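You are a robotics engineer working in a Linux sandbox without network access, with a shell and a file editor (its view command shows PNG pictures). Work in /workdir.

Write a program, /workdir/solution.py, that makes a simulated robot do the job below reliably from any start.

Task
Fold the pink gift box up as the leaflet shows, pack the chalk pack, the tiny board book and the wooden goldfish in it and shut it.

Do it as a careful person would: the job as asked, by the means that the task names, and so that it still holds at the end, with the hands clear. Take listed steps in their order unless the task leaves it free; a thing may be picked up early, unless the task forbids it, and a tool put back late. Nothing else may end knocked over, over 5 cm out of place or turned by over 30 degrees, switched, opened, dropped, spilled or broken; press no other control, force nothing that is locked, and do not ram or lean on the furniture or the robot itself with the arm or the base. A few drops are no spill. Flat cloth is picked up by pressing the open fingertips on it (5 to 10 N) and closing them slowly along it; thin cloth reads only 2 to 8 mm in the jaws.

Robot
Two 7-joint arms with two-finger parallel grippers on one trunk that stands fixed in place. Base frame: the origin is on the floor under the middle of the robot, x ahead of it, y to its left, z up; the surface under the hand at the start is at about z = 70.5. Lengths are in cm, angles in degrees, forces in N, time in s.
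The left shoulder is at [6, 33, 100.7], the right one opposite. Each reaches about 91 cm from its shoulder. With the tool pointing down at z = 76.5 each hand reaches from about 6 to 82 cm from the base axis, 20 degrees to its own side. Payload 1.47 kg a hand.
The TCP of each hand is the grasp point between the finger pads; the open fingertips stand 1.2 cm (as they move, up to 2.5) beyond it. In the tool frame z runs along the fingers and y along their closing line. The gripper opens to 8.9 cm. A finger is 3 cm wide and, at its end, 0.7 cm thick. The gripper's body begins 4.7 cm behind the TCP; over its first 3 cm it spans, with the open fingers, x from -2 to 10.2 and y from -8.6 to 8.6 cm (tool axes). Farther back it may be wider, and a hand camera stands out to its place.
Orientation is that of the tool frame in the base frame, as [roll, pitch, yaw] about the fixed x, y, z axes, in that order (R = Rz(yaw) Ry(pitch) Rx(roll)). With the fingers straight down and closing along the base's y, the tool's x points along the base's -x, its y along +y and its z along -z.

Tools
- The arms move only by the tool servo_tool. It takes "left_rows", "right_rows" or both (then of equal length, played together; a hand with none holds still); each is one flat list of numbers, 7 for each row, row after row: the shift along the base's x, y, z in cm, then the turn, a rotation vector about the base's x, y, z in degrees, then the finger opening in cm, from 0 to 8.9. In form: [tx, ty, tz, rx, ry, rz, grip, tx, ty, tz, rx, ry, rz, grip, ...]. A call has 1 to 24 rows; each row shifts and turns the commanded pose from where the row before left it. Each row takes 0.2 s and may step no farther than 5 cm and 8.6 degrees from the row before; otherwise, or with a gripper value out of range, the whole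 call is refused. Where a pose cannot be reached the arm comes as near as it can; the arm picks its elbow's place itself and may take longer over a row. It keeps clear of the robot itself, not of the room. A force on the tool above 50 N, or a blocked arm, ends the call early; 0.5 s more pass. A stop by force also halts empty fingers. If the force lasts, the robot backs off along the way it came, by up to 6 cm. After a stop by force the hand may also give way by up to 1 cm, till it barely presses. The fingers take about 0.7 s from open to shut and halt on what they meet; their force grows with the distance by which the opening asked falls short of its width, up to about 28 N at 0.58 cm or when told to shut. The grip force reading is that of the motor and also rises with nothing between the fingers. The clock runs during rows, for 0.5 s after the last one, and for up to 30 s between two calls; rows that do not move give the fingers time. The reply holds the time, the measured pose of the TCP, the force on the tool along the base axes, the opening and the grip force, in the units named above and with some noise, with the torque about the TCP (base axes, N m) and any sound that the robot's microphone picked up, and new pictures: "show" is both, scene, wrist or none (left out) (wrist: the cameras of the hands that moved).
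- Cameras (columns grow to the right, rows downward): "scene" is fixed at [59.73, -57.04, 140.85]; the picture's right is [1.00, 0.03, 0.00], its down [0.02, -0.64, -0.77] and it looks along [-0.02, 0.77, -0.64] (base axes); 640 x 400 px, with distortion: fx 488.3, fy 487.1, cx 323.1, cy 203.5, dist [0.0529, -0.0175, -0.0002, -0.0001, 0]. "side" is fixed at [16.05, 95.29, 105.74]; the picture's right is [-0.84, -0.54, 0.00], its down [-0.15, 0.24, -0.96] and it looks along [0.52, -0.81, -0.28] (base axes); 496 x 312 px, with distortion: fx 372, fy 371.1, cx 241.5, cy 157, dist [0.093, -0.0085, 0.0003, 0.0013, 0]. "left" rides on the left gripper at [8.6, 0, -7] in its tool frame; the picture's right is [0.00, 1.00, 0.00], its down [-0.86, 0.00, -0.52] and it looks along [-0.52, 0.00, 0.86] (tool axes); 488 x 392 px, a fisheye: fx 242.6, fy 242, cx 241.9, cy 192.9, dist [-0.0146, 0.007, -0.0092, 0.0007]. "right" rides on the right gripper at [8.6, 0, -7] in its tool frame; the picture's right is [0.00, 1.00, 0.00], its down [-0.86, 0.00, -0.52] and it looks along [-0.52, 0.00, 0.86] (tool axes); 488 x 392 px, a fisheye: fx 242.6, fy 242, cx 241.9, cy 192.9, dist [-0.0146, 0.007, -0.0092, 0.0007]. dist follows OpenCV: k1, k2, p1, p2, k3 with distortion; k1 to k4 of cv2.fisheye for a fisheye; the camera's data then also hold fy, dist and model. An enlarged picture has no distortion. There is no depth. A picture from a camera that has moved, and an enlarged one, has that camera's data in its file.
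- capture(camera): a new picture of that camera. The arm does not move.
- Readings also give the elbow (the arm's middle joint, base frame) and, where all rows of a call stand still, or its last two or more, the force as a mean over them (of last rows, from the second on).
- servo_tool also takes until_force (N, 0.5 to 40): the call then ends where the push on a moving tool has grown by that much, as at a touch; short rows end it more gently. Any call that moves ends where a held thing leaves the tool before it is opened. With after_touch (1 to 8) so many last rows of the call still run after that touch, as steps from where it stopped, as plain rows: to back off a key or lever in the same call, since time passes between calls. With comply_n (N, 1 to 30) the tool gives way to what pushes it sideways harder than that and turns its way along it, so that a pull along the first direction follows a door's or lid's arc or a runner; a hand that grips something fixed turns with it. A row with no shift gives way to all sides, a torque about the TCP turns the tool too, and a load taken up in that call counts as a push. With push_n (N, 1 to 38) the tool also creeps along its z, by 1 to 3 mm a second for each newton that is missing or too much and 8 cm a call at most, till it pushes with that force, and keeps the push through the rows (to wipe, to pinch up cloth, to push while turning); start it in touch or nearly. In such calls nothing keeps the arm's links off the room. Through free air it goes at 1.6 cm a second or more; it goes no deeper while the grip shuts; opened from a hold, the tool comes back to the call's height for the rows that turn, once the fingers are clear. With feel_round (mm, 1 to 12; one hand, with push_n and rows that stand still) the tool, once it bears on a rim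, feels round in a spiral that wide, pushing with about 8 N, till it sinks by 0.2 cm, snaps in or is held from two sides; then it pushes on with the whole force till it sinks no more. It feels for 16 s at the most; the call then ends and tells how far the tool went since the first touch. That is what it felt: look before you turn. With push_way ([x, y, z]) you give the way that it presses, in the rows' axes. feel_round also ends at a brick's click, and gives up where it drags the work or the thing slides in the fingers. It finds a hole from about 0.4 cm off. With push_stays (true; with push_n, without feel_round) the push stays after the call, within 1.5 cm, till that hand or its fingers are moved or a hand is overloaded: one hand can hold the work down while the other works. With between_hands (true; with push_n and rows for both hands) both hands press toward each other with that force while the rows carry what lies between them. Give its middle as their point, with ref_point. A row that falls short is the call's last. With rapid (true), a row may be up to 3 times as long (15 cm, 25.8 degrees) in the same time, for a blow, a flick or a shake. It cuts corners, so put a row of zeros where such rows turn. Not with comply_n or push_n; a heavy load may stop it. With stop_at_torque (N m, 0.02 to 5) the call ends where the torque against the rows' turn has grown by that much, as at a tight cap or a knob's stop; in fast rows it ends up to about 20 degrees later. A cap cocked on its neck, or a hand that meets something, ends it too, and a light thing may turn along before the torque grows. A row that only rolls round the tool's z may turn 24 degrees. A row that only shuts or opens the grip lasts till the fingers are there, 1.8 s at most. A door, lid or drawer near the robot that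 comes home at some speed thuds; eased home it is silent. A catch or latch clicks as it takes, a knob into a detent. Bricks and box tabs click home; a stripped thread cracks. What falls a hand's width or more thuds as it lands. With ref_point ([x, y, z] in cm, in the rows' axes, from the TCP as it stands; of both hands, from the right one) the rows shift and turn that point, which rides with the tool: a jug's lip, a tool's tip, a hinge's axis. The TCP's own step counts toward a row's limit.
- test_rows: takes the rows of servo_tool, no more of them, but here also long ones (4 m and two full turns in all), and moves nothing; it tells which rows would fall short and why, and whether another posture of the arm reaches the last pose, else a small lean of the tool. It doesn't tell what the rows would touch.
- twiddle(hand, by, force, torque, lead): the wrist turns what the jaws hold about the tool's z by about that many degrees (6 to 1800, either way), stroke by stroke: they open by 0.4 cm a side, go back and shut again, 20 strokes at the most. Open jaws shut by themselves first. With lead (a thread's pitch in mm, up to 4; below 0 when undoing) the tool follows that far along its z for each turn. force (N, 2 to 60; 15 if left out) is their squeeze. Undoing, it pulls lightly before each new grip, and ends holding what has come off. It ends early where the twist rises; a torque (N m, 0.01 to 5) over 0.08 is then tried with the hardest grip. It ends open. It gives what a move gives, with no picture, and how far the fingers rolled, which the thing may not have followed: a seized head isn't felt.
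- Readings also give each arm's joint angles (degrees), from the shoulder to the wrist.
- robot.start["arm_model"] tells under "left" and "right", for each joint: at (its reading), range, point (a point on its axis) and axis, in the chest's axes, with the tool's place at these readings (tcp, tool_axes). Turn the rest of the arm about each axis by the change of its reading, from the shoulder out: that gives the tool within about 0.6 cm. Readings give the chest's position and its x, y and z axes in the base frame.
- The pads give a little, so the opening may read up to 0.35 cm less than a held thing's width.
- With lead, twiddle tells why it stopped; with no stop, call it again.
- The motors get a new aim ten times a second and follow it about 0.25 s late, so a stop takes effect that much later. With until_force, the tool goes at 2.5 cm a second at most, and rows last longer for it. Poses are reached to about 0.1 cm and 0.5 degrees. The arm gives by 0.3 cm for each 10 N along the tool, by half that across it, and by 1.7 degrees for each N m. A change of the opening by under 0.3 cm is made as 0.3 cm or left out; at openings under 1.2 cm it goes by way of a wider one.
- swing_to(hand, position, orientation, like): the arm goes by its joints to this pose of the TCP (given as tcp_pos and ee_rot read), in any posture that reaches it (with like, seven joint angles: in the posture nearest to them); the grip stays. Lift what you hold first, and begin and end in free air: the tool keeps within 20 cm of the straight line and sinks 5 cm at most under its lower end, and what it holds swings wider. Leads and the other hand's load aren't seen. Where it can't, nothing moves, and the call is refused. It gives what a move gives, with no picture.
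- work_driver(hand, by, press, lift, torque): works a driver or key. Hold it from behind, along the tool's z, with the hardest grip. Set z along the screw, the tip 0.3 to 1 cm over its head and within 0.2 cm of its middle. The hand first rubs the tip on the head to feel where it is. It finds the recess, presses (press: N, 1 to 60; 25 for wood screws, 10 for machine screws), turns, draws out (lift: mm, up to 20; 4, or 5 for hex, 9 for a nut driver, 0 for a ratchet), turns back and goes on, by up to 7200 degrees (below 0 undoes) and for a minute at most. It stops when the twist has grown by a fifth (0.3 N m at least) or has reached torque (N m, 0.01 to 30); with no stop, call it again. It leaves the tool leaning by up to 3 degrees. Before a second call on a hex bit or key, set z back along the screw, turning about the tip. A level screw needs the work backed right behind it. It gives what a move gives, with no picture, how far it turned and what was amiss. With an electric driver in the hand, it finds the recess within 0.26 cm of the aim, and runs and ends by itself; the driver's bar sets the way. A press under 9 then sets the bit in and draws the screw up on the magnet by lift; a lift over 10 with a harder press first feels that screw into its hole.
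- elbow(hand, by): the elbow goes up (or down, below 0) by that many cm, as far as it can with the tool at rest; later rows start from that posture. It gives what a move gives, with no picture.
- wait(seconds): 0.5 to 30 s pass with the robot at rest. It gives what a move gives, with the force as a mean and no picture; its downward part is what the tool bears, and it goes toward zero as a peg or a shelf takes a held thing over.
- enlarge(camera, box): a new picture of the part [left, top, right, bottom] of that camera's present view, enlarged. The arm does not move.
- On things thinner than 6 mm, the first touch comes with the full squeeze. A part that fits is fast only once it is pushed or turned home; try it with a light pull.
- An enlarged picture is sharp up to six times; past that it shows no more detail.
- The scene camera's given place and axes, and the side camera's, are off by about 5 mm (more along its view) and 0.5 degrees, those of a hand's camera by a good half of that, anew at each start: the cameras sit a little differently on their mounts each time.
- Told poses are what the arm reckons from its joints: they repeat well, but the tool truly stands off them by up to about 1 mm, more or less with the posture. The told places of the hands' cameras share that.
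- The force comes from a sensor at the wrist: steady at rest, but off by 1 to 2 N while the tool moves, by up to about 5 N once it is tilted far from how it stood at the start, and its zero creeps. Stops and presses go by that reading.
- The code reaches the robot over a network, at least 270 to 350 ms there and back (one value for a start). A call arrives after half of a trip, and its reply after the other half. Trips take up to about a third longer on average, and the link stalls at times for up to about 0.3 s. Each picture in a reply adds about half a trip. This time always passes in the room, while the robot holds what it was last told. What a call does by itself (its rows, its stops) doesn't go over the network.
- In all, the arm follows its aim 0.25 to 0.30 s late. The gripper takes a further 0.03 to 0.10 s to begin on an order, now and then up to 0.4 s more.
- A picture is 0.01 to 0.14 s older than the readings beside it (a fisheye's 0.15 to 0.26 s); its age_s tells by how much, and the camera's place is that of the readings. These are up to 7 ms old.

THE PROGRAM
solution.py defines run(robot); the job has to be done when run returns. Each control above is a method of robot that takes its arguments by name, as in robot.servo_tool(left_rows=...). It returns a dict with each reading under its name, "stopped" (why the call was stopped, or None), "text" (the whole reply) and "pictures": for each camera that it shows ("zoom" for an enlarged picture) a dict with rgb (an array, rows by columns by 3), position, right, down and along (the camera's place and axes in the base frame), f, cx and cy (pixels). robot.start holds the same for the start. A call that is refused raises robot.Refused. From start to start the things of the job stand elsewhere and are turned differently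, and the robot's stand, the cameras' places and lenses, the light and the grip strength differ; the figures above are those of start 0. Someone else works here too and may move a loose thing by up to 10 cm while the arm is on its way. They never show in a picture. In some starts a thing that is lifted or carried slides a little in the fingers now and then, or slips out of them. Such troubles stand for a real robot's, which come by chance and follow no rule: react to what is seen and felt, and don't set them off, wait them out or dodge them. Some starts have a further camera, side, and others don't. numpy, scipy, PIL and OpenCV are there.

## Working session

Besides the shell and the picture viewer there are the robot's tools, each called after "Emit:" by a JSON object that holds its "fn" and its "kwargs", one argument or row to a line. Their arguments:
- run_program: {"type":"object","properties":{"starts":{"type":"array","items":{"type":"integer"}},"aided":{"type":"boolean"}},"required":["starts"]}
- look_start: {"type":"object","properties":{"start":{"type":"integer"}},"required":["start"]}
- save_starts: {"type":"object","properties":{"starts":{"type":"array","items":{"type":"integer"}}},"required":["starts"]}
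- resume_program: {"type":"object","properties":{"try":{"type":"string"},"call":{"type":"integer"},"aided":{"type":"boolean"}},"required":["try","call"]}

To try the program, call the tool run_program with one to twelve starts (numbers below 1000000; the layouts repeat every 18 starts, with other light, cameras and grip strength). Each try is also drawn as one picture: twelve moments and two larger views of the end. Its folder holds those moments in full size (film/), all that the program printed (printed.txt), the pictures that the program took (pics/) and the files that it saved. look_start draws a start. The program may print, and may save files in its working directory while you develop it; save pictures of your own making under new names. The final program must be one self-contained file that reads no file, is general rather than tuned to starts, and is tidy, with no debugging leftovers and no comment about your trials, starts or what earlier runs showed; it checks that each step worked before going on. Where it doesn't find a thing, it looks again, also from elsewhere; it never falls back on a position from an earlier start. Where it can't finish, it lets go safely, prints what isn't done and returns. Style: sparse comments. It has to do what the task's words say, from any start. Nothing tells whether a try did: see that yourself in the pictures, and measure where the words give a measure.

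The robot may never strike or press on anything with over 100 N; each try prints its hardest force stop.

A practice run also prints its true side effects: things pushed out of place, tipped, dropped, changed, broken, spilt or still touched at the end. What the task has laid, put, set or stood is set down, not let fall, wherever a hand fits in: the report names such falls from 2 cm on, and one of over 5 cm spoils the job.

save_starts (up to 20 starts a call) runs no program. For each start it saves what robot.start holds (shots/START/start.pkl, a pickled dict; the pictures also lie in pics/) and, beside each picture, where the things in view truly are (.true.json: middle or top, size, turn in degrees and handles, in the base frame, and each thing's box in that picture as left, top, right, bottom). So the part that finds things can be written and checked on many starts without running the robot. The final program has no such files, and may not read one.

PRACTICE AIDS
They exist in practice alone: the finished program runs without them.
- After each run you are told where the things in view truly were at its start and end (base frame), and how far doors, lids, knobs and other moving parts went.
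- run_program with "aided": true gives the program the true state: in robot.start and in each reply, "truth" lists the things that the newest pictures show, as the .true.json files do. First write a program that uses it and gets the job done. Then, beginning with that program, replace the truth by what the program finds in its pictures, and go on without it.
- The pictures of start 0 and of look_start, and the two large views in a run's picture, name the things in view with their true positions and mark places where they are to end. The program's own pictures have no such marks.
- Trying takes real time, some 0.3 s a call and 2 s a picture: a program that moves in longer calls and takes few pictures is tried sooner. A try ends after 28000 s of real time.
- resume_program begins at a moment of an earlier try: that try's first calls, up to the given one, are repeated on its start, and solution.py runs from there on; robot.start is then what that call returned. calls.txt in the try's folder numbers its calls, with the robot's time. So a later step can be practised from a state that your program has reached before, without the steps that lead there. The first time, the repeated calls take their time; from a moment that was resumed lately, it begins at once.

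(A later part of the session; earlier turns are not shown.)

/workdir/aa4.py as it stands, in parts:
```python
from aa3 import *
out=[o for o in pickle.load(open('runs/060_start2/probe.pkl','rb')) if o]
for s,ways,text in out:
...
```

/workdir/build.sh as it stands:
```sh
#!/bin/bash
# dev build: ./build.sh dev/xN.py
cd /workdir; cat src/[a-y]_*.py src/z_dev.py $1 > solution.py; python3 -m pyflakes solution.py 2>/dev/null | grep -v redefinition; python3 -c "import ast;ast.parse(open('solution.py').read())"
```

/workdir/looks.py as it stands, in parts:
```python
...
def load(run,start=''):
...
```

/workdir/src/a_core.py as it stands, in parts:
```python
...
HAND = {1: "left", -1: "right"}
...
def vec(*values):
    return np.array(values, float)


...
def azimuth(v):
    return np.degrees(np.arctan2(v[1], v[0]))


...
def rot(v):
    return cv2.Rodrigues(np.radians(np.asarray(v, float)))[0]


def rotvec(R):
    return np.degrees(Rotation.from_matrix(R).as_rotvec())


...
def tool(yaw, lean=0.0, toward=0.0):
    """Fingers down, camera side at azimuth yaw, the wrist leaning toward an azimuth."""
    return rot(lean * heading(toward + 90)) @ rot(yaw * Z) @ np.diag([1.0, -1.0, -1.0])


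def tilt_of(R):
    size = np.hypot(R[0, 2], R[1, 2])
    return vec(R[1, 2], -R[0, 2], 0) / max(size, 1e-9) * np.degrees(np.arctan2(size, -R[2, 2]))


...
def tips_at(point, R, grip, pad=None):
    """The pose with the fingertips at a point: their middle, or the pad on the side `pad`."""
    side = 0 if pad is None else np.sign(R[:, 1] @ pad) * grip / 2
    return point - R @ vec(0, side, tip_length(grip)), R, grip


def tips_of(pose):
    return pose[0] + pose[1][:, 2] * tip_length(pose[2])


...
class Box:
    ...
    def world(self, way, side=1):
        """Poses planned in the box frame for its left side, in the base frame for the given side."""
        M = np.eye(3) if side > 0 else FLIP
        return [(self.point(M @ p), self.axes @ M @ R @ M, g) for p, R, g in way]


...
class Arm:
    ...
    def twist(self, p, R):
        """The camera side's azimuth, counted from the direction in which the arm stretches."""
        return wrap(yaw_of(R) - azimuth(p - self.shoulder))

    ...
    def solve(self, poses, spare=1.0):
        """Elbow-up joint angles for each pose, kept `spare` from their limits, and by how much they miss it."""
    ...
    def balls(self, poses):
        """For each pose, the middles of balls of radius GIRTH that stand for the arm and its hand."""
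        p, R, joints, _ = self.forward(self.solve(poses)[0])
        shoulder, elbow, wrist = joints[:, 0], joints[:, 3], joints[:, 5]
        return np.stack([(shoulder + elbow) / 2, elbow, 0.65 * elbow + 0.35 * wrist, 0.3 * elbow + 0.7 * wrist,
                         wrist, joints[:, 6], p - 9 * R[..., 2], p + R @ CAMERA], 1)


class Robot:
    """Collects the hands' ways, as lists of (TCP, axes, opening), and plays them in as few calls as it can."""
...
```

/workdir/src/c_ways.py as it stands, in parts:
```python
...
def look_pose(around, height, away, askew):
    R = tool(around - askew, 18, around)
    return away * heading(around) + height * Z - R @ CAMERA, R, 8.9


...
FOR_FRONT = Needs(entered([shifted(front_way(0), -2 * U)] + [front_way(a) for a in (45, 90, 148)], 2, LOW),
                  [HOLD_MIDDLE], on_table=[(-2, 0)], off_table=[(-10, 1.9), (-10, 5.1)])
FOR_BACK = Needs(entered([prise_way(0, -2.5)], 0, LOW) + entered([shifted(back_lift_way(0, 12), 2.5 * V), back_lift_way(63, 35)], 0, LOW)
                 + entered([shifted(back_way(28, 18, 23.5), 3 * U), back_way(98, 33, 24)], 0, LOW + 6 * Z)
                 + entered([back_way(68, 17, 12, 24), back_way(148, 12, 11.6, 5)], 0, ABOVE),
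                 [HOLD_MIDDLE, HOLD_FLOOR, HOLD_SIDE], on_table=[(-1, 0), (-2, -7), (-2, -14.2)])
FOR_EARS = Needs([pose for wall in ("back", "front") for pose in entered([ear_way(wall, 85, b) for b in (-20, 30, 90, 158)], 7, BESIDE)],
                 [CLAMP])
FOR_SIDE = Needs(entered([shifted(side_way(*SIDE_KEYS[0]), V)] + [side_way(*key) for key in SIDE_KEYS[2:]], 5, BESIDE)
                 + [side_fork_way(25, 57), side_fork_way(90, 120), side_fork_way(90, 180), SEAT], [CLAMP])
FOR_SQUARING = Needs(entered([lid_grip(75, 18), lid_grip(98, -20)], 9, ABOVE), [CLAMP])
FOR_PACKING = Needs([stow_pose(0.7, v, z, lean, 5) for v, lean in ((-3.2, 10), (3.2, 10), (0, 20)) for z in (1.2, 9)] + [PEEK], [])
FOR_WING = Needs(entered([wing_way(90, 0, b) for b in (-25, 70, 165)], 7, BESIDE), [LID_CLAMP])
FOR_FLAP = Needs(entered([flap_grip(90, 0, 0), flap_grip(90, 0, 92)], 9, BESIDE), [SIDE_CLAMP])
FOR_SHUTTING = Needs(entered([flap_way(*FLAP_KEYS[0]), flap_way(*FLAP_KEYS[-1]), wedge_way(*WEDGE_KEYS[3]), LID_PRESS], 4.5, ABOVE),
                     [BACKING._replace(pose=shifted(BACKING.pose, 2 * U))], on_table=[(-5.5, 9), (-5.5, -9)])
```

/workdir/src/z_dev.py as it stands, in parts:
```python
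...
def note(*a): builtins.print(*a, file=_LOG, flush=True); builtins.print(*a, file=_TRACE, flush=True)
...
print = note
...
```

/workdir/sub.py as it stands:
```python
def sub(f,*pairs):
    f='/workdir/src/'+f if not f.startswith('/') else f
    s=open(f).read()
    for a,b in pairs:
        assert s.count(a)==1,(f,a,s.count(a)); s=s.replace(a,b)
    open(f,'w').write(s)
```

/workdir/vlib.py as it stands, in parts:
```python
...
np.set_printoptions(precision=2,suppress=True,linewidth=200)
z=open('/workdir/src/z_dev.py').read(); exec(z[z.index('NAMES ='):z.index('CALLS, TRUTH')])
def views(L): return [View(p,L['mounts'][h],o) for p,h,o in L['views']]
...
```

Emit:
{"fn": "run_program", "kwargs": {
  "starts": [0,7,16,10],
  "aided": true
}}

```text
start 0: the program ran to its end; ended at 94 s after 33 calls; force stops 0; side effects: gift box is still touched; picture: runs/061_start0/film.png
truly, at the start (base frame, cm): pink gift box middle [57.1, 28.6, 70.6], turned -70.0 degrees; chalk pack middle [59.8, -0.3, 71.9], turned -95.0 degrees; pink gift box inside top [57.4, 28.8, 70.8], turned -70.0 degrees; tiny board book middle [55.2, -11.1, 71.9], turned -78.0 degrees; wooden goldfish middle [50.9, 0.1, 71.9], turned -82.0 degrees; wooden play tray middle [55.2, -6.6, 71.2], turned -90.0 degrees; pink gift box left front ear middle [45.7, 36.0, 70.6], turned to -0.0 degrees (shut 90.0, open 0.0); pink gift box left outer wall middle [53.0, 39.6, 70.6], turned to -0.0 degrees (shut 90.0, open 0.0); pink gift box front wall middle [49.3, 25.8, 70.6], turned to 0.0 degrees (shut 90.0, open 0.0); pink gift box left wall top middle [51.9, 42.7, 70.6], turned to 0.0 degrees (shut 90.0, open 0.0); pink gift box left inner wall middle [50.8, 45.7, 70.6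], turned to 0.0 degrees (shut 90.0, open 0.0); pink gift box left back ear middle [61.0, 41.6, 70.6], turned to 0.0 degrees (shut 90.0, open 0.0); pink gift box back wall middle [64.9, 31.5, 70.6], turned to -0.0 degrees (shut 90.0, open 0.0); pink gift box right front ear middle [53.2, 15.6, 70.6], turned to -0.0 degrees (shut 90.0, open 0.0); pink gift box right inner wall middle [63.3, 11.6, 70.6], turned to 0.0 degrees (shut 90.0, open 0.0); pink gift box right outer wall middle [61.1, 17.6, 70.6], turned to -0.0 degrees (shut 90.0, open 0.0)
truly, at the end (base frame, cm): pink gift box middle [49.3, 32.4, 70.6], turned -81.0 degrees; chalk pack middle [59.8, -0.3, 71.9], turned -95.0 degrees; pink gift box inside top [49.7, 32.4, 70.8], turned -81.0 degrees; tiny board book middle [55.2, -11.1, 71.9], turned -78.0 degrees; wooden goldfish middle [50.9, 0.1, 71.9], turned -82.0 degrees; pink gift box back wall middle [57.5, 33.7, 70.7], turned to 0.0 degrees (shut 90.0, open 0.0); pink gift box front wall middle [43.6, 31.5, 73.5], turned to 81.8 degrees (shut 90.0, open 0.0); pink gift box right outer wall middle [51.2, 20.8, 70.7], turned to 0.0 degrees (shut 90.0, open 0.0); pink gift box right back ear middle [59.1, 22.9, 70.7], turned to 0.1 degrees (shut 90.0, open 0.0); pink gift box right front ear middle [45.3, 20.7, 73.4], turned to -0.8 degrees (shut 90.0, open 0.0); pink gift box right wall top middle [51.7, 17.6, 70.7], turned to -0.0 degrees (shut 90.0, open 0.0); pink gift box lid middle [65.6, 34.9, 70.7], turned to -0.0 degrees (shut 90.0, open 0.0); pink gift box left back ear middle [55.7, 44.4, 70.7], turned to 0.0 degrees (shut 90.0, open 0.0); pink gift box left outer wall middle [47.5, 44.0, 70.7], turned to 0.0 degrees (shut 90.0, open 0.0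); pink gift box right lid wing middle [67.2, 25.3, 70.7], turned to 0.0 degrees (shut 90.0, open 0.0); pink gift box right inner wall middle [52.2, 14.4, 70.7], turned to -0.0 degrees (shut 90.0, open 0.0)
truly, parts that move: pink gift box left front ear turns from 90 (shut) to 0 (open) degrees: -0 at the start, -12.6 to -0 on the way, -12.6 at the end; pink gift box left outer wall turns from 90 (shut) to 0 (open) degrees: -0 at the start, -0 to 0.1 on the way, 0 at the end; pink gift box front wall turns from 90 (shut) to 0 (open) degrees: 0 at the start, 0 to 140.8 on the way, 81.8 at the end; pink gift box left wall top turns from 90 (shut) to 0 (open) degrees: 0 at the start, 0 to 0 on the way, -0 at the end; pink gift box left inner wall turns from 90 (shut) to 0 (open) degrees: 0 at the start, 0 to 0 on the way, 0 at the end; pink gift box left back ear turns from 90 (shut) to 0 (open) degrees: 0 at the start, 0 to 0 on the way, 0 at the end; pink gift box back wall turns from 90 (shut) to 0 (open) degrees: -0 at the start, -0 to 0.1 on the way, 0 at the end; pink gift box right front ear turns from 90 (shut) to 0 (open) degrees: -0 at the start, -12.6 to -0 on the way, -0.8 at the end

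start 7: the program ran to its end; ended at 97 s after 36 calls; force stops 0; side effects: gift box is still touched; picture: runs/061_start7/film.png
truly, at the start (base frame, cm): pink gift box middle [59.5, 21.7, 70.6], turned -128.0 degrees; chalk pack middle [61.4, -17.4, 71.9], turned -93.0 degrees; pink gift box inside top [59.8, 21.4, 70.8], turned -128.0 degrees; tiny board book middle [57.1, -28.3, 71.9], turned -76.0 degrees; wooden goldfish middle [52.5, -17.3, 71.9], turned -80.0 degrees; wooden play tray middle [56.9, -23.8, 71.2], turned -88.0 degrees; blue cylinder block middle [80.8, -24.3, 72.4], turned -73.0 degrees; blue stacking ring middle [78.5, -12.0, 71.4], turned -90.0 degrees; pink gift box right front ear middle [46.3, 18.3, 70.6], turned to -0.0 degrees (shut 90.0, open 0.0); pink gift box right wall top middle [50.2, 9.9, 70.6], turned to 0.0 degrees (shut 90.0, open 0.0); pink gift box right outer wall middle [52.2, 12.5, 70.6], turned to -0.0 degrees (shut 90.0, open 0.0); red cube block middle [83.0, -19.0, 72.1], turned -90.0 degrees; pink gift box right inner wall middle [48.2, 7.5, 70.6], turned to 0.0 degrees (shut 90.0, open 0.0); yellow triangle block middle [83.5, -29.3, 72.4], turned -56.0 degrees; green hexagon block middle [80.8, -34.9, 72.4], turned -39.0 degrees; pink gift box right lid wing middle [66.3, 3.7, 70.6], turned to 0.0 degrees (shut 90.0, open 0.0)
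truly, at the end (base frame, cm): pink gift box middle [48.9, 23.1, 70.6], turned -105.0 degrees; chalk pack middle [61.4, -17.4, 71.9], turned -93.0 degrees; pink gift box inside top [49.3, 23.0, 70.8], turned -105.0 degrees; tiny board book middle [57.1, -28.3, 71.9], turned -76.0 degrees; wooden goldfish middle [52.5, -17.3, 71.9], turned -80.0 degrees; pink gift box back wall middle [56.9, 21.0, 70.7], turned to 0.0 degrees (shut 90.0, open 0.0); pink gift box front wall middle [43.2, 24.6, 73.5], turned to 80.7 degrees (shut 90.0, open 0.0); pink gift box right outer wall middle [45.9, 11.8, 70.7], turned to 0.0 degrees (shut 90.0, open 0.0); pink gift box right back ear middle [54.0, 10.6, 70.7], turned to 0.1 degrees (shut 90.0, open 0.0); pink gift box right front ear middle [40.5, 14.1, 73.4], turned to -0.9 degrees (shut 90.0, open 0.0); pink gift box right wall top middle [45.1, 8.6, 70.7], turned to 0.0 degrees (shut 90.0, open 0.0); pink gift box lid middle [64.8, 19.0, 70.7], turned to -0.0 degrees (shut 90.0, open 0.0); pink gift box left back ear middle [59.6, 31.6, 70.7], turned to 0.0 degrees (shut 90.0, open 0.0); pink gift box left outer wall middle [51.9, 34.5, 70.7], turned to 0.0 degrees (shut 90.0, open 0.0); pink gift box right lid wing middle [62.4, 9.4, 70.7], turned to 0.0 degrees (shut 90.0, open 0.0); pink gift box left front ear middle [46.0, 35.1, 73.4], turned to -0.9 degrees (shut 90.0, open 0.0)
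truly, parts that move: pink gift box right front ear turns from 90 (shut) to 0 (open) degrees: -0 at the start, -9.1 to -0 on the way, -0.9 at the end; pink gift box right wall top turns from 90 (shut) to 0 (open) degrees: 0 at the start, 0 to 0 on the way, 0 at the end; pink gift box right outer wall turns from 90 (shut) to 0 (open) degrees: -0 at the start, -0 to 0.2 on the way, 0 at the end; pink gift box right inner wall turns from 90 (shut) to 0 (open) degrees: 0 at the start, 0 to 0 on the way, -0 at the end; pink gift box right lid wing turns from 90 (shut) to 0 (open) degrees: 0 at the start, 0 to 0 on the way, 0 at the end; pink gift box front wall turns from 90 (shut) to 0 (open) degrees: 0 at the start, 0 to 139.2 on the way, 80.7 at the end; pink gift box left front ear turns from 90 (shut) to 0 (open) degrees: -0 at the start, -9.1 to -0 on the way, -0.9 at the end; pink gift box left outer wall turns from 90 (shut) to 0 (open) degrees: -0 at the start, -0 to 0.1 on the way, 0 at the end

start 16: the program ran to its end; ended at 253 s after 115 calls; force stops 0; side effects: none; picture: runs/061_start16/film.png
truly, at the start (base frame, cm): pink gift box middle [46.2, 30.3, 70.6], turned -80.0 degrees; chalk pack middle [47.8, -29.0, 71.9], turned 82.0 degrees; pink gift box inside top [46.6, 30.4, 70.8], turned -80.0 degrees; tiny board book middle [53.0, -18.6, 71.9], turned 99.0 degrees; wooden goldfish middle [56.7, -29.9, 71.9], turned 95.0 degrees; wooden play tray middle [52.8, -23.1, 71.2], turned 87.0 degrees; pink gift box right outer wall middle [48.4, 18.8, 70.6], turned to -0.0 degrees (shut 90.0, open 0.0); pink gift box back wall middle [54.4, 31.8, 70.6], turned to -0.0 degrees (shut 90.0, open 0.0); glockenspiel mallet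 middle [66.2, -37.0, 71.3], turned -90.0 degrees; green hexagon block middle [75.8, -19.9, 72.4], turned -39.0 degrees; pink gift box right back ear middle [56.2, 21.1, 70.6], turned to 0.0 degrees (shut 90.0, open 0.0); pink gift box right wall top middle [49.0, 15.6, 70.6], turned to 0.0 degrees (shut 90.0, open 0.0); pink gift box front wall middle [38.1, 28.8, 70.6], turned to 0.0 degrees (shut 90.0, open 0.0); pink gift box right front ear middle [40.2, 18.1, 70.6], turned to -0.0 degrees (shut 90.0, open 0.0); toy glockenspiel middle [75.0, -37.0, 71.8], turned -90.0 degrees; pink gift box right inner wall middle [49.5, 12.4, 70.6], turned to 0.0 degrees (shut 90.0, open 0.0)
truly, at the end (base frame, cm): pink gift box middle [43.6, 20.0, 70.7], turned -67.0 degrees; chalk pack middle [47.8, -29.0, 71.9], turned 82.0 degrees; pink gift box inside top [44.0, 20.2, 70.8], turned -67.0 degrees; tiny board book middle [53.0, -18.6, 71.9], turned 99.0 degrees; wooden goldfish middle [56.7, -29.9, 71.9], turned 95.0 degrees; pink gift box left front ear middle [31.8, 26.8, 70.7], turned to 0.0 degrees (shut 90.0, open 0.0); pink gift box right front ear middle [40.4, 6.8, 70.7], turned to 0.0 degrees (shut 90.0, open 0.0); pink gift box front wall middle [36.0, 16.8, 70.7], turned to 0.0 degrees (shut 90.0, open 0.0); pink gift box left outer wall middle [39.0, 30.8, 70.7], turned to 0.0 degrees (shut 90.0, open 0.0); pink gift box right outer wall middle [48.3, 9.2, 70.7], turned to 0.0 degrees (shut 90.0, open 0.0); pink gift box left wall top middle [37.7, 33.8, 70.7], turned to -0.0 degrees (shut 90.0, open 0.0); pink gift box right wall top middle [49.5, 6.3, 70.7], turned to -0.0 degrees (shut 90.0, open 0.0); pink gift box left inner wall middle [36.4, 36.7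, 70.7], turned to -0.0 degrees (shut 90.0, open 0.0); pink gift box right inner wall middle [50.8, 3.4, 70.7], turned to -0.0 degrees (shut 90.0, open 0.0); pink gift box left back ear middle [46.8, 33.2, 70.7], turned to 0.0 degrees (shut 90.0, open 0.0); pink gift box right back ear middle [55.4, 13.3, 70.7], turned to 0.0 degrees (shut 90.0, open 0.0)
truly, parts that move: pink gift box right outer wall turns from 90 (shut) to 0 (open) degrees: -0 at the start, -0 to 0.1 on the way, 0 at the end; pink gift box back wall turns from 90 (shut) to 0 (open) degrees: -0 at the start, -0 to -0 on the way, 0 at the end; pink gift box right back ear turns from 90 (shut) to 0 (open) degrees: 0 at the start, 0 to 0 on the way, 0 at the end; pink gift box right wall top turns from 90 (shut) to 0 (open) degrees: 0 at the start, 0 to 0 on the way, -0 at the end; pink gift box front wall turns from 90 (shut) to 0 (open) degrees: 0 at the start, 0 to 0 on the way, 0 at the end; pink gift box right front ear turns from 90 (shut) to 0 (open) degrees: -0 at the start, -0 to -0 on the way, 0 at the end; pink gift box right inner wall turns from 90 (shut) to 0 (open) degrees: 0 at the start, 0 to 0 on the way, -0 at the end; pink gift box left back ear turns from 90 (shut) to 0 (open) degrees: 0 at the start, 0 to 0.1 on the way, 0 at the end

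start 10: the program ran to its end; ended at 93 s after 33 calls; force stops 0; side effects: gift box is still touched; picture: runs/061_start10/film.png
truly, at the start (base frame, cm): pink gift box middle [61.6, 17.0, 70.6], turned -72.0 degrees; chalk pack middle [59.1, -30.6, 71.9], turned 88.0 degrees; pink gift box inside top [62.0, 17.2, 70.8], turned -72.0 degrees; tiny board book middle [63.0, -19.6, 71.9], turned 105.0 degrees; wooden goldfish middle [68.0, -30.5, 71.9], turned 101.0 degrees; pink gift box front wall middle [53.8, 14.5, 70.6], turned to 0.0 degrees (shut 90.0, open 0.0); pink gift box left front ear middle [50.5, 24.8, 70.6], turned to -0.0 degrees (shut 90.0, open 0.0); pink gift box right front ear middle [57.2, 4.2, 70.6], turned to -0.0 degrees (shut 90.0, open 0.0); wooden play tray middle [63.3, -24.1, 71.2], turned 93.0 degrees; pink gift box left outer wall middle [58.0, 28.2, 70.6], turned to -0.0 degrees (shut 90.0, open 0.0); pink gift box left wall top middle [57.0, 31.3, 70.6], turned to 0.0 degrees (shut 90.0, open 0.0); pink gift box left inner wall middle [56.0, 34.3, 70.6], turned to 0.0 degrees (shut 90.0, open 0.0); pink gift box right outer wall middle [65.3, 5.9, 70.6], turned to -0.0 degrees (shut 90.0, open 0.0); pink gift box right wall top middle [66.3, 2.8, 70.6], turned to 0.0 degrees (shut 90.0, open 0.0); pink gift box back wall middle [69.5, 19.6, 70.6], turned to -0.0 degrees (shut 90.0, open 0.0); pink gift box left back ear middle [66.0, 29.9, 70.6], turned to 0.0 degrees (shut 90.0, open 0.0)
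truly, at the end (base frame, cm): pink gift box middle [53.9, 18.3, 70.6], turned -83.0 degrees; chalk pack middle [59.1, -30.6, 71.9], turned 88.0 degrees; pink gift box inside top [54.3, 18.3, 70.8], turned -83.0 degrees; tiny board book middle [63.0, -19.6, 71.9], turned 105.0 degrees; wooden goldfish middle [68.0, -30.5, 71.9], turned 101.0 degrees; pink gift box back wall middle [62.1, 19.2, 70.7], turned to 0.0 degrees (shut 90.0, open 0.0); pink gift box front wall middle [48.1, 17.6, 73.5], turned to 81.6 degrees (shut 90.0, open 0.0); pink gift box right back ear middle [63.2, 8.4, 70.7], turned to 0.0 degrees (shut 90.0, open 0.0); pink gift box right outer wall middle [55.2, 6.6, 70.7], turned to 0.1 degrees (shut 90.0, open 0.0); pink gift box right front ear middle [49.3, 6.8, 73.4], turned to -0.9 degrees (shut 90.0, open 0.0); pink gift box right wall top middle [55.6, 3.4, 70.7], turned to -0.0 degrees (shut 90.0, open 0.0); pink gift box lid middle [70.2, 20.2, 70.7], turned to -0.0 degrees (shut 90.0, open 0.0); pink gift box left back ear middle [60.7, 30.0, 70.7], turned to 0.1 degrees (shut 90.0, open 0.0); pink gift box left outer wall middle [52.5, 30.0, 70.7], turned to 0.1 degrees (shut 90.0, open 0.0); pink gift box right lid wing middle [71.4, 10.4, 70.7], turned to 0.0 degrees (shut 90.0, open 0.0); pink gift box right inner wall middle [56.0, 0.2, 70.7], turned to -0.0 degrees (shut 90.0, open 0.0)
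truly, parts that move: pink gift box front wall turns from 90 (shut) to 0 (open) degrees: 0 at the start, 0 to 140.6 on the way, 81.6 at the end; pink gift box left front ear turns from 90 (shut) to 0 (open) degrees: -0 at the start, -12.1 to -0 on the way, -12.1 at the end; pink gift box right front ear turns from 90 (shut) to 0 (open) degrees: -0 at the start, -12.1 to -0 on the way, -0.9 at the end; pink gift box left outer wall turns from 90 (shut) to 0 (open) degrees: -0 at the start, -0 to 0.5 on the way, 0.1 at the end; pink gift box left wall top turns from 90 (shut) to 0 (open) degrees: 0 at the start, 0 to 0 on the way, -0 at the end; pink gift box left inner wall turns from 90 (shut) to 0 (open) degrees: 0 at the start, 0 to 0 on the way, -0 at the end; pink gift box right outer wall turns from 90 (shut) to 0 (open) degrees: -0 at the start, -0 to 0.4 on the way, 0.1 at the end; pink gift box right wall top turns from 90 (shut) to 0 (open) degrees: 0 at the start, 0 to 0 on the way, -0 at the end
```

```bash
cd /workdir; ./lg 4 | cut -c1-220
```

```text
== runs/061_start0
calibrate 0.000 [57.04 28.58 20.17] err [-0.06 -0.02 -0.02] [ 0.09  0.05 -0.04  0.21  0.18  0.08] [-0.1  -0.08  0.3   0.34  0.12  0.22] 2.2s []
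survey edge 41.25 tray [55.25 -6.25 90.    0.68] things cm2 801.625
# fold the front wall 0 n 5 t 17.1
  plan FOR_FRONT 1 [48.75 32.    6.  ] lack [0.] [0.] 0.4s
 look 1 n 12 [57.2 28.7 20.1] d [ 0.2  0.1 -0.1]  err [ 0.12  0.1  -0.16]  0.1s
 look 2 n 17 [48.9 31.9 10.1] d [ 0.1 -0.1  4.1]  err [-0.11  0.12  0.  ]  0.2s
 look 3 n 26 [49.2 32.3  9.9] d [ 0.3  0.4 -0.2]  err [ 0.05  0.08 -0.21]  0.2s
 look 4 n 31 [49.4 32.4  8.9] d [ 0.2  0.1 -0.9] front=81(82) err [ 0.09 -0.01 -0.15]  0.4s
   swing 32 look:1051 left [-92  57  58   5  75 -28 -63]
# lift the lid 0 n 33 t 93.5
Traceback (most recent call last):
  File "solution.py", line 1785, in run
    try: RESUME and _resume(robot); _run(robot)
                                    ~~~~^^^^^^^
  File "solution.py", line 1643, in run
    job.do()
    ~~~~~~^^
  File "solution.py", line 1620, in do
    work("lift the lid", lambda: angle("lid") > 8 or angle("back") > 18, lambda n: self.prise_lid(8.5 + 1.5 * n))
    ~~~~^^^^^^^^^^^^^^^^^^^^^^^^^^^^^^^^^^^^^^^^^^^^^^^^^^^^^^^^^^^^^^^^^^^^^^^^^^^^^^^^^^^^^^^^^^^^^^^^^^^^^^^^^
  File "solution.py", line 1741, in _logged_work
    _work(self, what, done, logged, look)
    ~~~~~^^^^^^^^^^^^^^^^^^^^^^^^^^^^^^^^
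  File "solution.py", line 1592, in work
    step(attempt)
    ~~~~^^^^^^^^^
  File "solution.py", line 1737, in logged
    note("#", what, n, "n", CALLS[0], "t", self.bot.reading["t"]); _state(self); step(n)
                                                                   ~~~~~~^^^^^^
  File "solution.py", line 1732, in _state
    if MODE["save"]: pickle.dump({k: v for k, v in self.__dict__.items() if k not in ("bot", "room", "tolerated", "box")} | {"box": self.box.__dict__, "sent": self.bot.sent, "queue": self.bot.queue,
                     ~~~~~~~~~~~^^^^^^^^^^^^^^^^^^^^^^^^^^^^^^^^^^^^^^^^^^^^^^^^^^^^^^^^^^^^^^^^^^^^^^^^^^^^^^^^^^^^^^^^^^^^^^^^^^^^^^^^^^^^^^^^^^^^^^^^^^^^^^^^^^^^^^^^^^^^^^^^^^^^^^^^^^^^^^^^^^^^^^
_pickle.PicklingError: Can't pickle <class '<run_path>.Hold'>: import of module '<run_path>' failed

END n 33 t 93.5
== runs/061_start10
   swing 3 survey:1012 right [-36  -1  39   0  -4   0   3]
calibrate 0.000 [61.67 17.03 17.99] err [ 0.07  0.03 -0.02] [-0.07  0.14  0.63 -0.22  0.21  0.12] [ 0.09  0.09 -0.27  0.18  0.11  0.02] 2.5s []
survey edge 46.25 tray [ 63.25 -22.25  93.     0.55] things cm2 387.875
# fold the front wall 0 n 7 t 19.7
  plan FOR_FRONT 1 [53.75 18.    6.  ] lack [0.] [0.] 0.4s
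 look 1 n 14 [61.7 17.  18. ] d [0. 0. 0.]  err [-0.03  0.03 -0.03]  0.1s
 look 2 n 17 [53.9 17.9  7.4] d [ 0.1 -0.1  1.4]  err [-0.02 -0.02 -0.03]  0.2s
 look 3 n 26 [53.8 18.2  7.7] d [-0.1  0.3  0.3]  err [0.07 0.07 0.  ]  0.2s
 look 4 n 31 [54.  18.3  6.7] d [ 0.2  0.1 -1. ] front=81(82) err [ 0.1  -0.02  0.13]  0.3s
   swing 32 look:1051 left [ 135  -65 -140    0   31    0  -25]
# lift the lid 0 n 33 t 93.2
Traceback (most recent call last):
  File "solution.py", line 1785, in run
    try: RESUME and _resume(robot); _run(robot)
                                    ~~~~^^^^^^^
  File "solution.py", line 1643, in run
    job.do()
    ~~~~~~^^
  File "solution.py", line 1620, in do
    work("lift the lid", lambda: angle("lid") > 8 or angle("back") > 18, lambda n: self.prise_lid(8.5 + 1.5 * n))
    ~~~~^^^^^^^^^^^^^^^^^^^^^^^^^^^^^^^^^^^^^^^^^^^^^^^^^^^^^^^^^^^^^^^^^^^^^^^^^^^^^^^^^^^^^^^^^^^^^^^^^^^^^^^^^
  File "solution.py", line 1741, in _logged_work
    _work(self, what, done, logged, look)
    ~~~~~^^^^^^^^^^^^^^^^^^^^^^^^^^^^^^^^
  File "solution.py", line 1592, in work
    step(attempt)
    ~~~~^^^^^^^^^
  File "solution.py", line 1737, in logged
    note("#", what, n, "n", CALLS[0], "t", self.bot.reading["t"]); _state(self); step(n)
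                                                                   ~~~~~~^^^^^^
  File "solution.py", line 1732, in _state
    if MODE["save"]: pickle.dump({k: v for k, v in self.__dict__.items() if k not in ("bot", "room", "tolerated", "box")} | {"box": self.box.__dict__, "sent": self.bot.sent, "queue": self.bot.queue,
                     ~~~~~~~~~~~^^^^^^^^^^^^^^^^^^^^^^^^^^^^^^^^^^^^^^^^^^^^^^^^^^^^^^^^^^^^^^^^^^^^^^^^^^^^^^^^^^^^^^^^^^^^^^^^^^^^^^^^^^^^^^^^^^^^^^^^^^^^^^^^^^^^^^^^^^^^^^^^^^^^^^^^^^^^^^^^^^^^^^
_pickle.PicklingError: Can't pickle <class '<run_path>.Hold'>: import of module '<run_path>' failed

END n 33 t 93.2
== runs/061_start16
   swing 3 survey:1012 left [-43   0  44   0  -1   0   1]
   swing 5 survey:1012 right [ 46  -3 -50   0   6   0  -5]
   swing 8 survey:1012 left [-46  -3  48   1  -8  -2   6]
calibrate 0.000 [46.32 30.33 10.5 ] err [0.12 0.03 0.09] [ 0.32  0.33  0.35  0.15  0.16 -0.06] [-0.52 -0.1   0.14 -0.11  0.13 -0.05] 2.0s []
survey edge 36.25 tray [ 52.75 -22.75  87.     0.66] things cm2 1099.375
# fold the front wall 0 n 11 t 28.5
  plan FOR_FRONT 1 [43.75 22.   24.  ] lack [0.] [0.] 0.9s
 look 1 n 18 [46.4 30.2 10.5] d [ 0.1 -0.1 -0. ]  err [ 0.25 -0.07  0.05]  0.1s
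 look 2 n 22 [43.6 21.6 20.4] d [-0.1 -0.4 -3.6]  err [ 0.12 -0.03  0.2 ]  0.1s
 look 3 n 31 [43.7 21.8 20.4] d [ 0.1  0.2 -0.1]  err [-0.02 -0.    0.13]  0.1s
   ! 32 fold_front:1236 ["left hand out of reach, approached as far as the arm can: row 8 (row 8: the arm would meet the robot's body; short by 1.7 cm and 0"]
fold the front wall: the left hand can't reach
 look 4 n 38 [43.5 21.5 20.4] d [-0.2 -0.3  0. ] front=1(0) err [-0.02 -0.07  0.11]  1.4s
# fold the front wall 1 n 38 t 96.7
  plan FOR_FRONT 1 [43.75 20.   24.  ] lack [0.] [0.] 0.5s
 look 5 n 45 [43.5 21.4 20.4] d [ 0.1 -0.1 -0. ]  err [ 0.05 -0.06  0.01]  0.2s
 look 6 n 49 [43.8 20.  22.5] d [ 0.   0.  -1.5]  err [ 0.08 -0.1   0.24]  0.2s
 look 7 n 58 [43.9 20.2 22.5] d [ 0.1  0.2 -0. ]  err [0.03 0.   0.02]  0.2s
   ! 59 fold_front:1236 ["left hand out of reach, approached as far as the arm can: row 8 (row 8: the arm would meet the robot's body; short by 1.0 cm and 0"]
fold the front wall: the left hand can't reach
 look 8 n 65 [43.8 19.9 22.6] d [-0.2 -0.3  0.1] front=-0(0) err [ 0.05 -0.08 -0.01]  1.3s
# fold the front wall 2 n 65 t 157.6
  plan FOR_FRONT 1 [43.75 20.   24.  ] lack [0.] [0.] 0.7s
 look 9 n 72 [43.8 19.9 22.6] d [ 0.1 -0.   0. ]  err [ 0.13 -0.13  0.33]  0.1s
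 look 10 n 75 [43.8 19.9 22.7] d [ 0.1 -0.1 -1.3]  err [ 0.1  -0.11  0.36]  0.2s
  plan FOR_FRONT 1 [43.75 20.   24.  ] lack [0.] [0.] 0.7s
 look 11 n 78 [43.8 19.9 22.7] d [ 0.  -0.1 -1.3]  err [ 0.1  -0.12  0.3 ]  0.1s
  plan FOR_FRONT 1 [43.75 20.   24.  ] lack [0.] [0.] 0.5s
 look 12 n 81 [43.8 19.9 22.8] d [ 0.  -0.1 -1.2]  err [ 0.1  -0.06  0.05]  0.2s
  plan FOR_FRONT 1 [43.75 20.   24.  ] lack [0.] [0.] 0.7s
 look 13 n 84 [43.8 20.  22.8] d [ 0.  -0.  -1.2]  err [ 0.09 -0.03  0.21]  0.2s
fold the front wall: the box doesn't go where it is needed
 look 14 n 90 [43.6 20.2 23. ] d [-0.2  0.2  0.2]  err [ 0.07 -0.02  0.08]  0.4s
# fold the front wall 3 n 90 t 205.2
  plan FOR_FRONT 1 [43.75 20.   24.  ] lack [0.] [0.] 0.8s
 look 15 n 97 [43.6 20.1 23. ] d [ 0. -0. -0.]  err [ 0.11 -0.05  0.03]  0.1s
 look 16 n 100 [43.6 20.1 23.1] d [-0.1  0.1 -0.9]  err [ 0.02 -0.06  0.04]  0.2s
  plan FOR_FRONT 1 [43.75 20.   24.  ] lack [0.] [0.] 0.7s
 look 17 n 103 [43.7 20.  23.3] d [-0.   0.  -0.7]  err [ 0.02 -0.09 -0.03]  0.1s
  plan FOR_FRONT 1 [43.75 20.   24.  ] lack [0.] [0.] 0.6s
 look 18 n 106 [43.7 20.  23.4] d [-0.  -0.  -0.6]  err [ 0.04 -0.11  0.01]  0.1s
  plan FOR_FRONT 1 [43.75 20.   24.  ] lack [0.] [0.] 0.7s
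 look 19 n 109 [43.7 20.  23.3] d [-0.   0.  -0.7]  err [ 0.03 -0.09 -0.03]  0.1s
fold the front wall: the box doesn't go where it is needed
 look 20 n 115 [43.7 20.  23.4] d [-0.1 -0.   0. ]  err [ 0.07 -0.02  0.06]  0.3s
exit
END n 115 t 251.7
== runs/061_start7
   swing 3 survey:1012 right [ 44  -2 -48   0   6   0  -4]
calibrate 0.000 [ 59.48  21.85 -38.46] err [-0.02  0.15  0.04] [0.14 0.27 0.68 0.63 0.34 0.06] [-0.18 -0.22  0.4  -0.28  0.62  0.05] 2.3s []
survey edge 41.0 tray [ 57.   -23.25  93.     0.59] things cm2 624.3125
  toy wooden goldfish n 2 [ 52.67 -16.87  93.18   6.85   3.52] ([52.5, -17.3, 71.9], 100)
  toy tiny board book n 2 [ 57.13 -27.88  14.04   5.15   5.15] ([57.1, -28.3, 71.9], 104)
# fold the front wall 0 n 7 t 19.6
  plan FOR_FRONT 1 [48.5 22.  -6. ] lack [0.] [0.] 0.4s
 look 1 n 14 [ 59.6  21.8 -38.4] d [ 0.2 -0.   0. ]  err [0.13 0.12 0.09]  0.1s
 look 2 n 18 [ 48.5  22.8 -13.4] d [-0.   0.8 -7.4]  err [-0.14  0.14  0.38]  0.2s
 look 3 n 27 [ 48.6  23.2 -13.4] d [ 0.1  0.4 -0. ]  err [-0.03  0.2   0.17]  0.2s
   swing 28 fold_front/hold_down/now_holding/look:1051 left [-36   4  32  -1  13   3 -11]
 look 4 n 34 [ 49.1  23.2 -14.5] d [ 0.5 -0.  -1.1] front=79(81) err [0.2  0.05 0.  ]  0.5s
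   swing 35 look:1051 left [ 117  -50 -126    0   30    2  -25]
# lift the lid 0 n 36 t 97.1
Traceback (most recent call last):
  File "solution.py", line 1785, in run
    try: RESUME and _resume(robot); _run(robot)
                                    ~~~~^^^^^^^
  File "solution.py", line 1643, in run
    job.do()
    ~~~~~~^^
  File "solution.py", line 1620, in do
    work("lift the lid", lambda: angle("lid") > 8 or angle("back") > 18, lambda n: self.prise_lid(8.5 + 1.5 * n))
    ~~~~^^^^^^^^^^^^^^^^^^^^^^^^^^^^^^^^^^^^^^^^^^^^^^^^^^^^^^^^^^^^^^^^^^^^^^^^^^^^^^^^^^^^^^^^^^^^^^^^^^^^^^^^^
  File "solution.py", line 1741, in _logged_work
    _work(self, what, done, logged, look)
    ~~~~~^^^^^^^^^^^^^^^^^^^^^^^^^^^^^^^^
  File "solution.py", line 1592, in work
    step(attempt)
    ~~~~^^^^^^^^^
  File "solution.py", line 1737, in logged
    note("#", what, n, "n", CALLS[0], "t", self.bot.reading["t"]); _state(self); step(n)
                                                                   ~~~~~~^^^^^^
  File "solution.py", line 1732, in _state
    if MODE["save"]: pickle.dump({k: v for k, v in self.__dict__.items() if k not in ("bot", "room", "tolerated", "box")} | {"box": self.box.__dict__, "sent": self.bot.sent, "queue": self.bot.queue,
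                     ~~~~~~~~~~~^^^^^^^^^^^^^^^^^^^^^^^^^^^^^^^^^^^^^^^^^^^^^^^^^^^^^^^^^^^^^^^^^^^^^^^^^^^^^^^^^^^^^^^^^^^^^^^^^^^^^^^^^^^^^^^^^^^^^^^^^^^^^^^^^^^^^^^^^^^^^^^^^^^^^^^^^^^^^^^^^^^^^^
_pickle.PicklingError: Can't pickle <class '<run_path>.Hold'>: import of module '<run_path>' failed

END n 36 t 97.1
```

```bash
cd /workdir; cat dev/p1.py; cat aa4.py; python3 - <<'E'
from sub import sub
sub('z_dev.py',('("bot", "room", "tolerated", "box")','("bot", "room", "tolerated", "box", "held_at")'))
import pickle
out=[o for o in pickle.load(open('runs/060_start2/probe.pkl','rb')) if o]
print(len(out)); print([o[2][:600] for o in out if 'body' in o[2]][:3], sum('body' in o[2] for o in out))
E
grep -n "^32\|^ *32" runs/061_start16/calls.txt | cut -c1-300; grep -n " 32 \| 31 " runs/061_start16/trace.txt | cut -c1-250
```

```text
def run(robot):
    bot = Robot(robot); rng = np.random.default_rng(1); out = []
    def path(s, a, b, n):
        arm = bot.arms[s]; ends = (a, b); (p, q), (t0, t1) = map(tips_of, ends), (tilt_of(e[1]) for e in ends); w0, w1 = (arm.twist(tips_of(e), e[1]) for e in ends); way = []
        c = vec(*min(p, q, key=lambda x: x[2])[:2], max(p[2], q[2]))
        for f in np.arange(1, n + 1) / n:
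            x = (1 - f) ** 2 * p + 2 * f * (1 - f) * c + f ** 2 * q
            way.append(tips_at(x, rot(t0 + (t1 - t0) * f) @ tool(azimuth(x - arm.shoulder) + w0 + (w1 - w0) * f), 8.9))
        return way
    needs = [FOR_FRONT, FOR_FRONT, FOR_BACK, FOR_EARS, FOR_SIDE, FOR_SQUARING, FOR_WING, FOR_SHUTTING]
    while len(out) < 420:
        box = Box(rng.uniform(40, 60), rng.uniform(8, 42), rng.uniform(-35, 35)); s = rng.choice([1, -1]); N = needs[rng.integers(len(needs))]
        hold = N.other[3 * rng.integers(len(N.other) // 3) + 2]; work = N.work[rng.integers(len(N.work))]
        if rng.random() < .55:
            work = look_pose(rng.choice([90, 105, 120, 135, 150, 165]), 33, rng.choice([15, 21, 31]))
            if rng.random() < .3: hold = DRAG
        H, W = box.world([hold], -s)[0], box.world([work], s)[0]
        if bot.arms[-s].shortfall([H]).max() > 0 or bot.arms[s].shortfall([W]).max() > 0: continue
        safe = (vec(48, 55 if s > 0 else -15, 102), tool(90 * s), 8.9)
        ways = {-s: path(-s, bot.sent[-s], H, 9), s: path(s, bot.sent[s], safe, 9) + path(s, safe, W, 15)}; ways[-s] += ways[-s][-1:] * 15
        rows = {HAND[h] + "_rows": np.ravel([[*(b[0] - a[0]), *rotvec(b[1] @ a[1].T), b[2]] for a, b in zip([bot.sent[h]] + w, w)]).round(4).tolist() for h, w in ways.items()}
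        try: r = robot.test_rows(**rows)
        except robot.Refused as e: note("refused", e); out.append(None); continue
        if len(out) < 12 and "other arm" in r["text"]: note(r["text"][:900])
        out.append((s, ways, r["text"]))
    pickle.dump(out, open("probe.pkl", "wb")); note(sum("other arm" in o[2] for o in out if o))
from aa3 import *
out=[o for o in pickle.load(open('runs/060_start2/probe.pkl','rb')) if o]
for s,ways,text in out:
    bad=[int(x) for x in re.findall(r'row (\d+): the arm would meet the other arm',text)]
    if bad and gap(ways[1][min(bad)-1],ways[-1][min(bad)-1])>1:
        i=min(bad)-1; print(s,i,gap(ways[1][i],ways[-1][i],1),[(tips_of(ways[h][-1])-TABLE*Z,round(yaw_of(ways[h][-1][1])),tilt_of(ways[h][-1][1])[:2]) for h in (1,-1)],text[:230].split('(')[1])
print([t[:200] for s,w,t in out if 'short' in t and 'other arm' not in t])
420
["left hand would fall short: row 24 (row 24: the arm would meet the robot's body; short by 0.4 cm and 6.0 degrees; no clear posture reaches the last pose from here; it does with the tool turned by [-14.0, 4.0, -5.0] degrees about the base axes)"] 1
32:32 82.8 s servo_tool
41: look 3 n 31 [43.7 21.8 20.4] d [ 0.1  0.2 -0.1]  err [-0.02 -0.    0.13]  0.1s
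42:   ! 32 fold_front:1236 ["left hand out of reach, approached as far as the arm can: row 8 (row 8: the arm would meet the robot's body; short by 1.7 cm and 0"]
43:     32 t83 fold_front:1236 L24 [-10.82   3.5   11.02] F[0 0 0] w5.52 R0 [ 2.97 -1.07  0.47] F[-4 -3 22] w0.00   
```

```bash
cd /workdir; cat > dev/p2.py <<'E'
def run(robot):
    bot = Robot(robot); rng = np.random.default_rng(1); out = []
    def path(s, a, b, n):
        arm = bot.arms[s]; ends = (a, b); (p, q), (t0, t1) = map(tips_of, ends), (tilt_of(e[1]) for e in ends); w0, w1 = (arm.twist(tips_of(e), e[1]) for e in ends); way = []
        c = vec(*min(p, q, key=lambda x: x[2])[:2], max(p[2], q[2]))
        for f in np.arange(1, n + 1) / n:
            x = (1 - f) ** 2 * p + 2 * f * (1 - f) * c + f ** 2 * q
            way.append(tips_at(x, rot(t0 + (t1 - t0) * f) @ tool(azimuth(x - arm.shoulder) + w0 + (w1 - w0) * f), 8.9))
        return way
    needs = [FOR_FRONT] * 6 + [FOR_BACK, FOR_EARS, FOR_SIDE, FOR_SQUARING, FOR_WING, FOR_FLAP, FOR_PACKING, FOR_SHUTTING]
    while len(out) < 700:
        box = Box(rng.uniform(38, 50), rng.uniform(8, 44), rng.uniform(-35, 35)); s = int(rng.choice([1, -1])); k = rng.integers(len(needs)); N = needs[k]
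        P = N.work + N.other * (N is not FOR_FRONT); i = rng.integers(len(P)); W = box.world([P[i]], s)[0]
        arm = bot.arms[s]
        if arm.solve([W], 2)[1][0] > .1 or abs(arm.twist(*W[:2])) > 165 or np.linalg.norm(arm.balls([W])[0, 2:, :2], axis=1).min() > 40: continue
        look = box.world([look_pose(105, 33, 21, 30 * (s < 0))], s)[0]
        away = (vec(35, -55 * s, 102), tool(-20 * s), 8.9)
        ways = {-s: path(-s, bot.sent[-s], away, 5), s: [bot.sent[s]] * 3 + path(s, bot.sent[s], look, 6) + path(s, look, W, 15)}; ways[-s] += ways[-s][-1:] * 19
        rows = {HAND[h] + "_rows": np.ravel([[*(b[0] - a[0]), *rotvec(b[1] @ a[1].T), b[2]] for a, b in zip([bot.sent[h]] + w, w)]).round(4).tolist() for h, w in ways.items()}
        try: r = robot.test_rows(**rows)
        except robot.Refused as e: note("refused", e); out.append(None); continue
        out.append((s, ways, r["text"], box.place, int(k), int(i)))
    pickle.dump(out, open("probe.pkl", "wb")); note(sum("body" in o[2] for o in out if o))
E
./build.sh dev/p2.py
```

```text
(no output)
```

Emit:
{"fn": "run_program", "kwargs": {
  "starts": [16],
  "aided": true
}}

```text
start 16: the program ran to its end; ended at 305 s after 700 calls; force stops 0; side effects: none; picture: runs/062_start16/film.png
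truly, at the start (base frame, cm): pink gift box middle [46.2, 30.3, 70.6], turned -80.0 degrees; chalk pack middle [47.8, -29.0, 71.9], turned 82.0 degrees; pink gift box inside top [46.6, 30.4, 70.8], turned -80.0 degrees; tiny board book middle [53.0, -18.6, 71.9], turned 99.0 degrees; wooden goldfish middle [56.7, -29.9, 71.9], turned 95.0 degrees; wooden play tray middle [52.8, -23.1, 71.2], turned 87.0 degrees; pink gift box right outer wall middle [48.4, 18.8, 70.6], turned to -0.0 degrees (shut 90.0, open 0.0); pink gift box back wall middle [54.4, 31.8, 70.6], turned to -0.0 degrees (shut 90.0, open 0.0); glockenspiel mallet middle [66.2, -37.0, 71.3], turned -90.0 degrees; green hexagon block middle [75.8, -19.9, 72.4], turned -39.0 degrees; pink gift box right back ear middle [56.2, 21.1, 70.6], turned to 0.0 degrees (shut 90.0, open 0.0); pink gift box right wall top middle [49.0, 15.6, 70.6], turned to 0.0 degrees (shut 90.0, open 0.0); pink gift box front wall middle [38.1, 28.8, 70.6], turned to 0.0 degrees (shut 90.0, open 0.0); pink gift box right front ear middle [40.2, 18.1, 70.6], turned to -0.0 degrees (shut 90.0, open 0.0); toy glockenspiel middle [75.0, -37.0, 71.8], turned -90.0 degrees; pink gift box right inner wall middle [49.5, 12.4, 70.6], turned to 0.0 degrees (shut 90.0, open 0.0)
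truly, at the end (base frame, cm): pink gift box middle [46.2, 30.3, 70.6], turned -80.0 degrees; chalk pack middle [47.8, -29.0, 71.9], turned 82.0 degrees; pink gift box inside top [46.6, 30.4, 70.8], turned -80.0 degrees; tiny board book middle [53.0, -18.6, 71.9], turned 99.0 degrees; wooden goldfish middle [56.7, -29.9, 71.9], turned 95.0 degrees; wooden play tray middle [52.8, -23.1, 71.2], turned 87.0 degrees; pink gift box right outer wall middle [48.4, 18.8, 70.6], turned to -0.0 degrees (shut 90.0, open 0.0); pink gift box back wall middle [54.4, 31.8, 70.6], turned to -0.0 degrees (shut 90.0, open 0.0); glockenspiel mallet middle [66.2, -37.0, 71.3], turned -90.0 degrees; green hexagon block middle [75.8, -19.9, 72.4], turned -39.0 degrees; pink gift box right back ear middle [56.2, 21.1, 70.6], turned to 0.0 degrees (shut 90.0, open 0.0); pink gift box right wall top middle [49.0, 15.6, 70.6], turned to 0.0 degrees (shut 90.0, open 0.0); pink gift box front wall middle [38.1, 28.8, 70.6], turned to 0.0 degrees (shut 90.0, open 0.0); pink gift box right front ear middle [40.2, 18.1, 70.6], turned to -0.0 degrees (shut 90.0, open 0.0); toy glockenspiel middle [75.0, -37.0, 71.8], turned -90.0 degrees; pink gift box right inner wall middle [49.5, 12.4, 70.6], turned to 0.0 degrees (shut 90.0, open 0.0)
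truly, parts that move: pink gift box right outer wall turns from 90 (shut) to 0 (open) degrees: -0 at the start, -0 to -0 on the way, -0 at the end; pink gift box back wall turns from 90 (shut) to 0 (open) degrees: -0 at the start, -0 to -0 on the way, -0 at the end; pink gift box right back ear turns from 90 (shut) to 0 (open) degrees: 0 at the start, 0 to 0 on the way, 0 at the end; pink gift box right wall top turns from 90 (shut) to 0 (open) degrees: 0 at the start, 0 to 0 on the way, 0 at the end; pink gift box front wall turns from 90 (shut) to 0 (open) degrees: 0 at the start, 0 to 0 on the way, 0 at the end; pink gift box right front ear turns from 90 (shut) to 0 (open) degrees: -0 at the start, -0 to -0 on the way, -0 at the end; pink gift box right inner wall turns from 90 (shut) to 0 (open) degrees: 0 at the start, 0 to 0 on the way, 0 at the end
```

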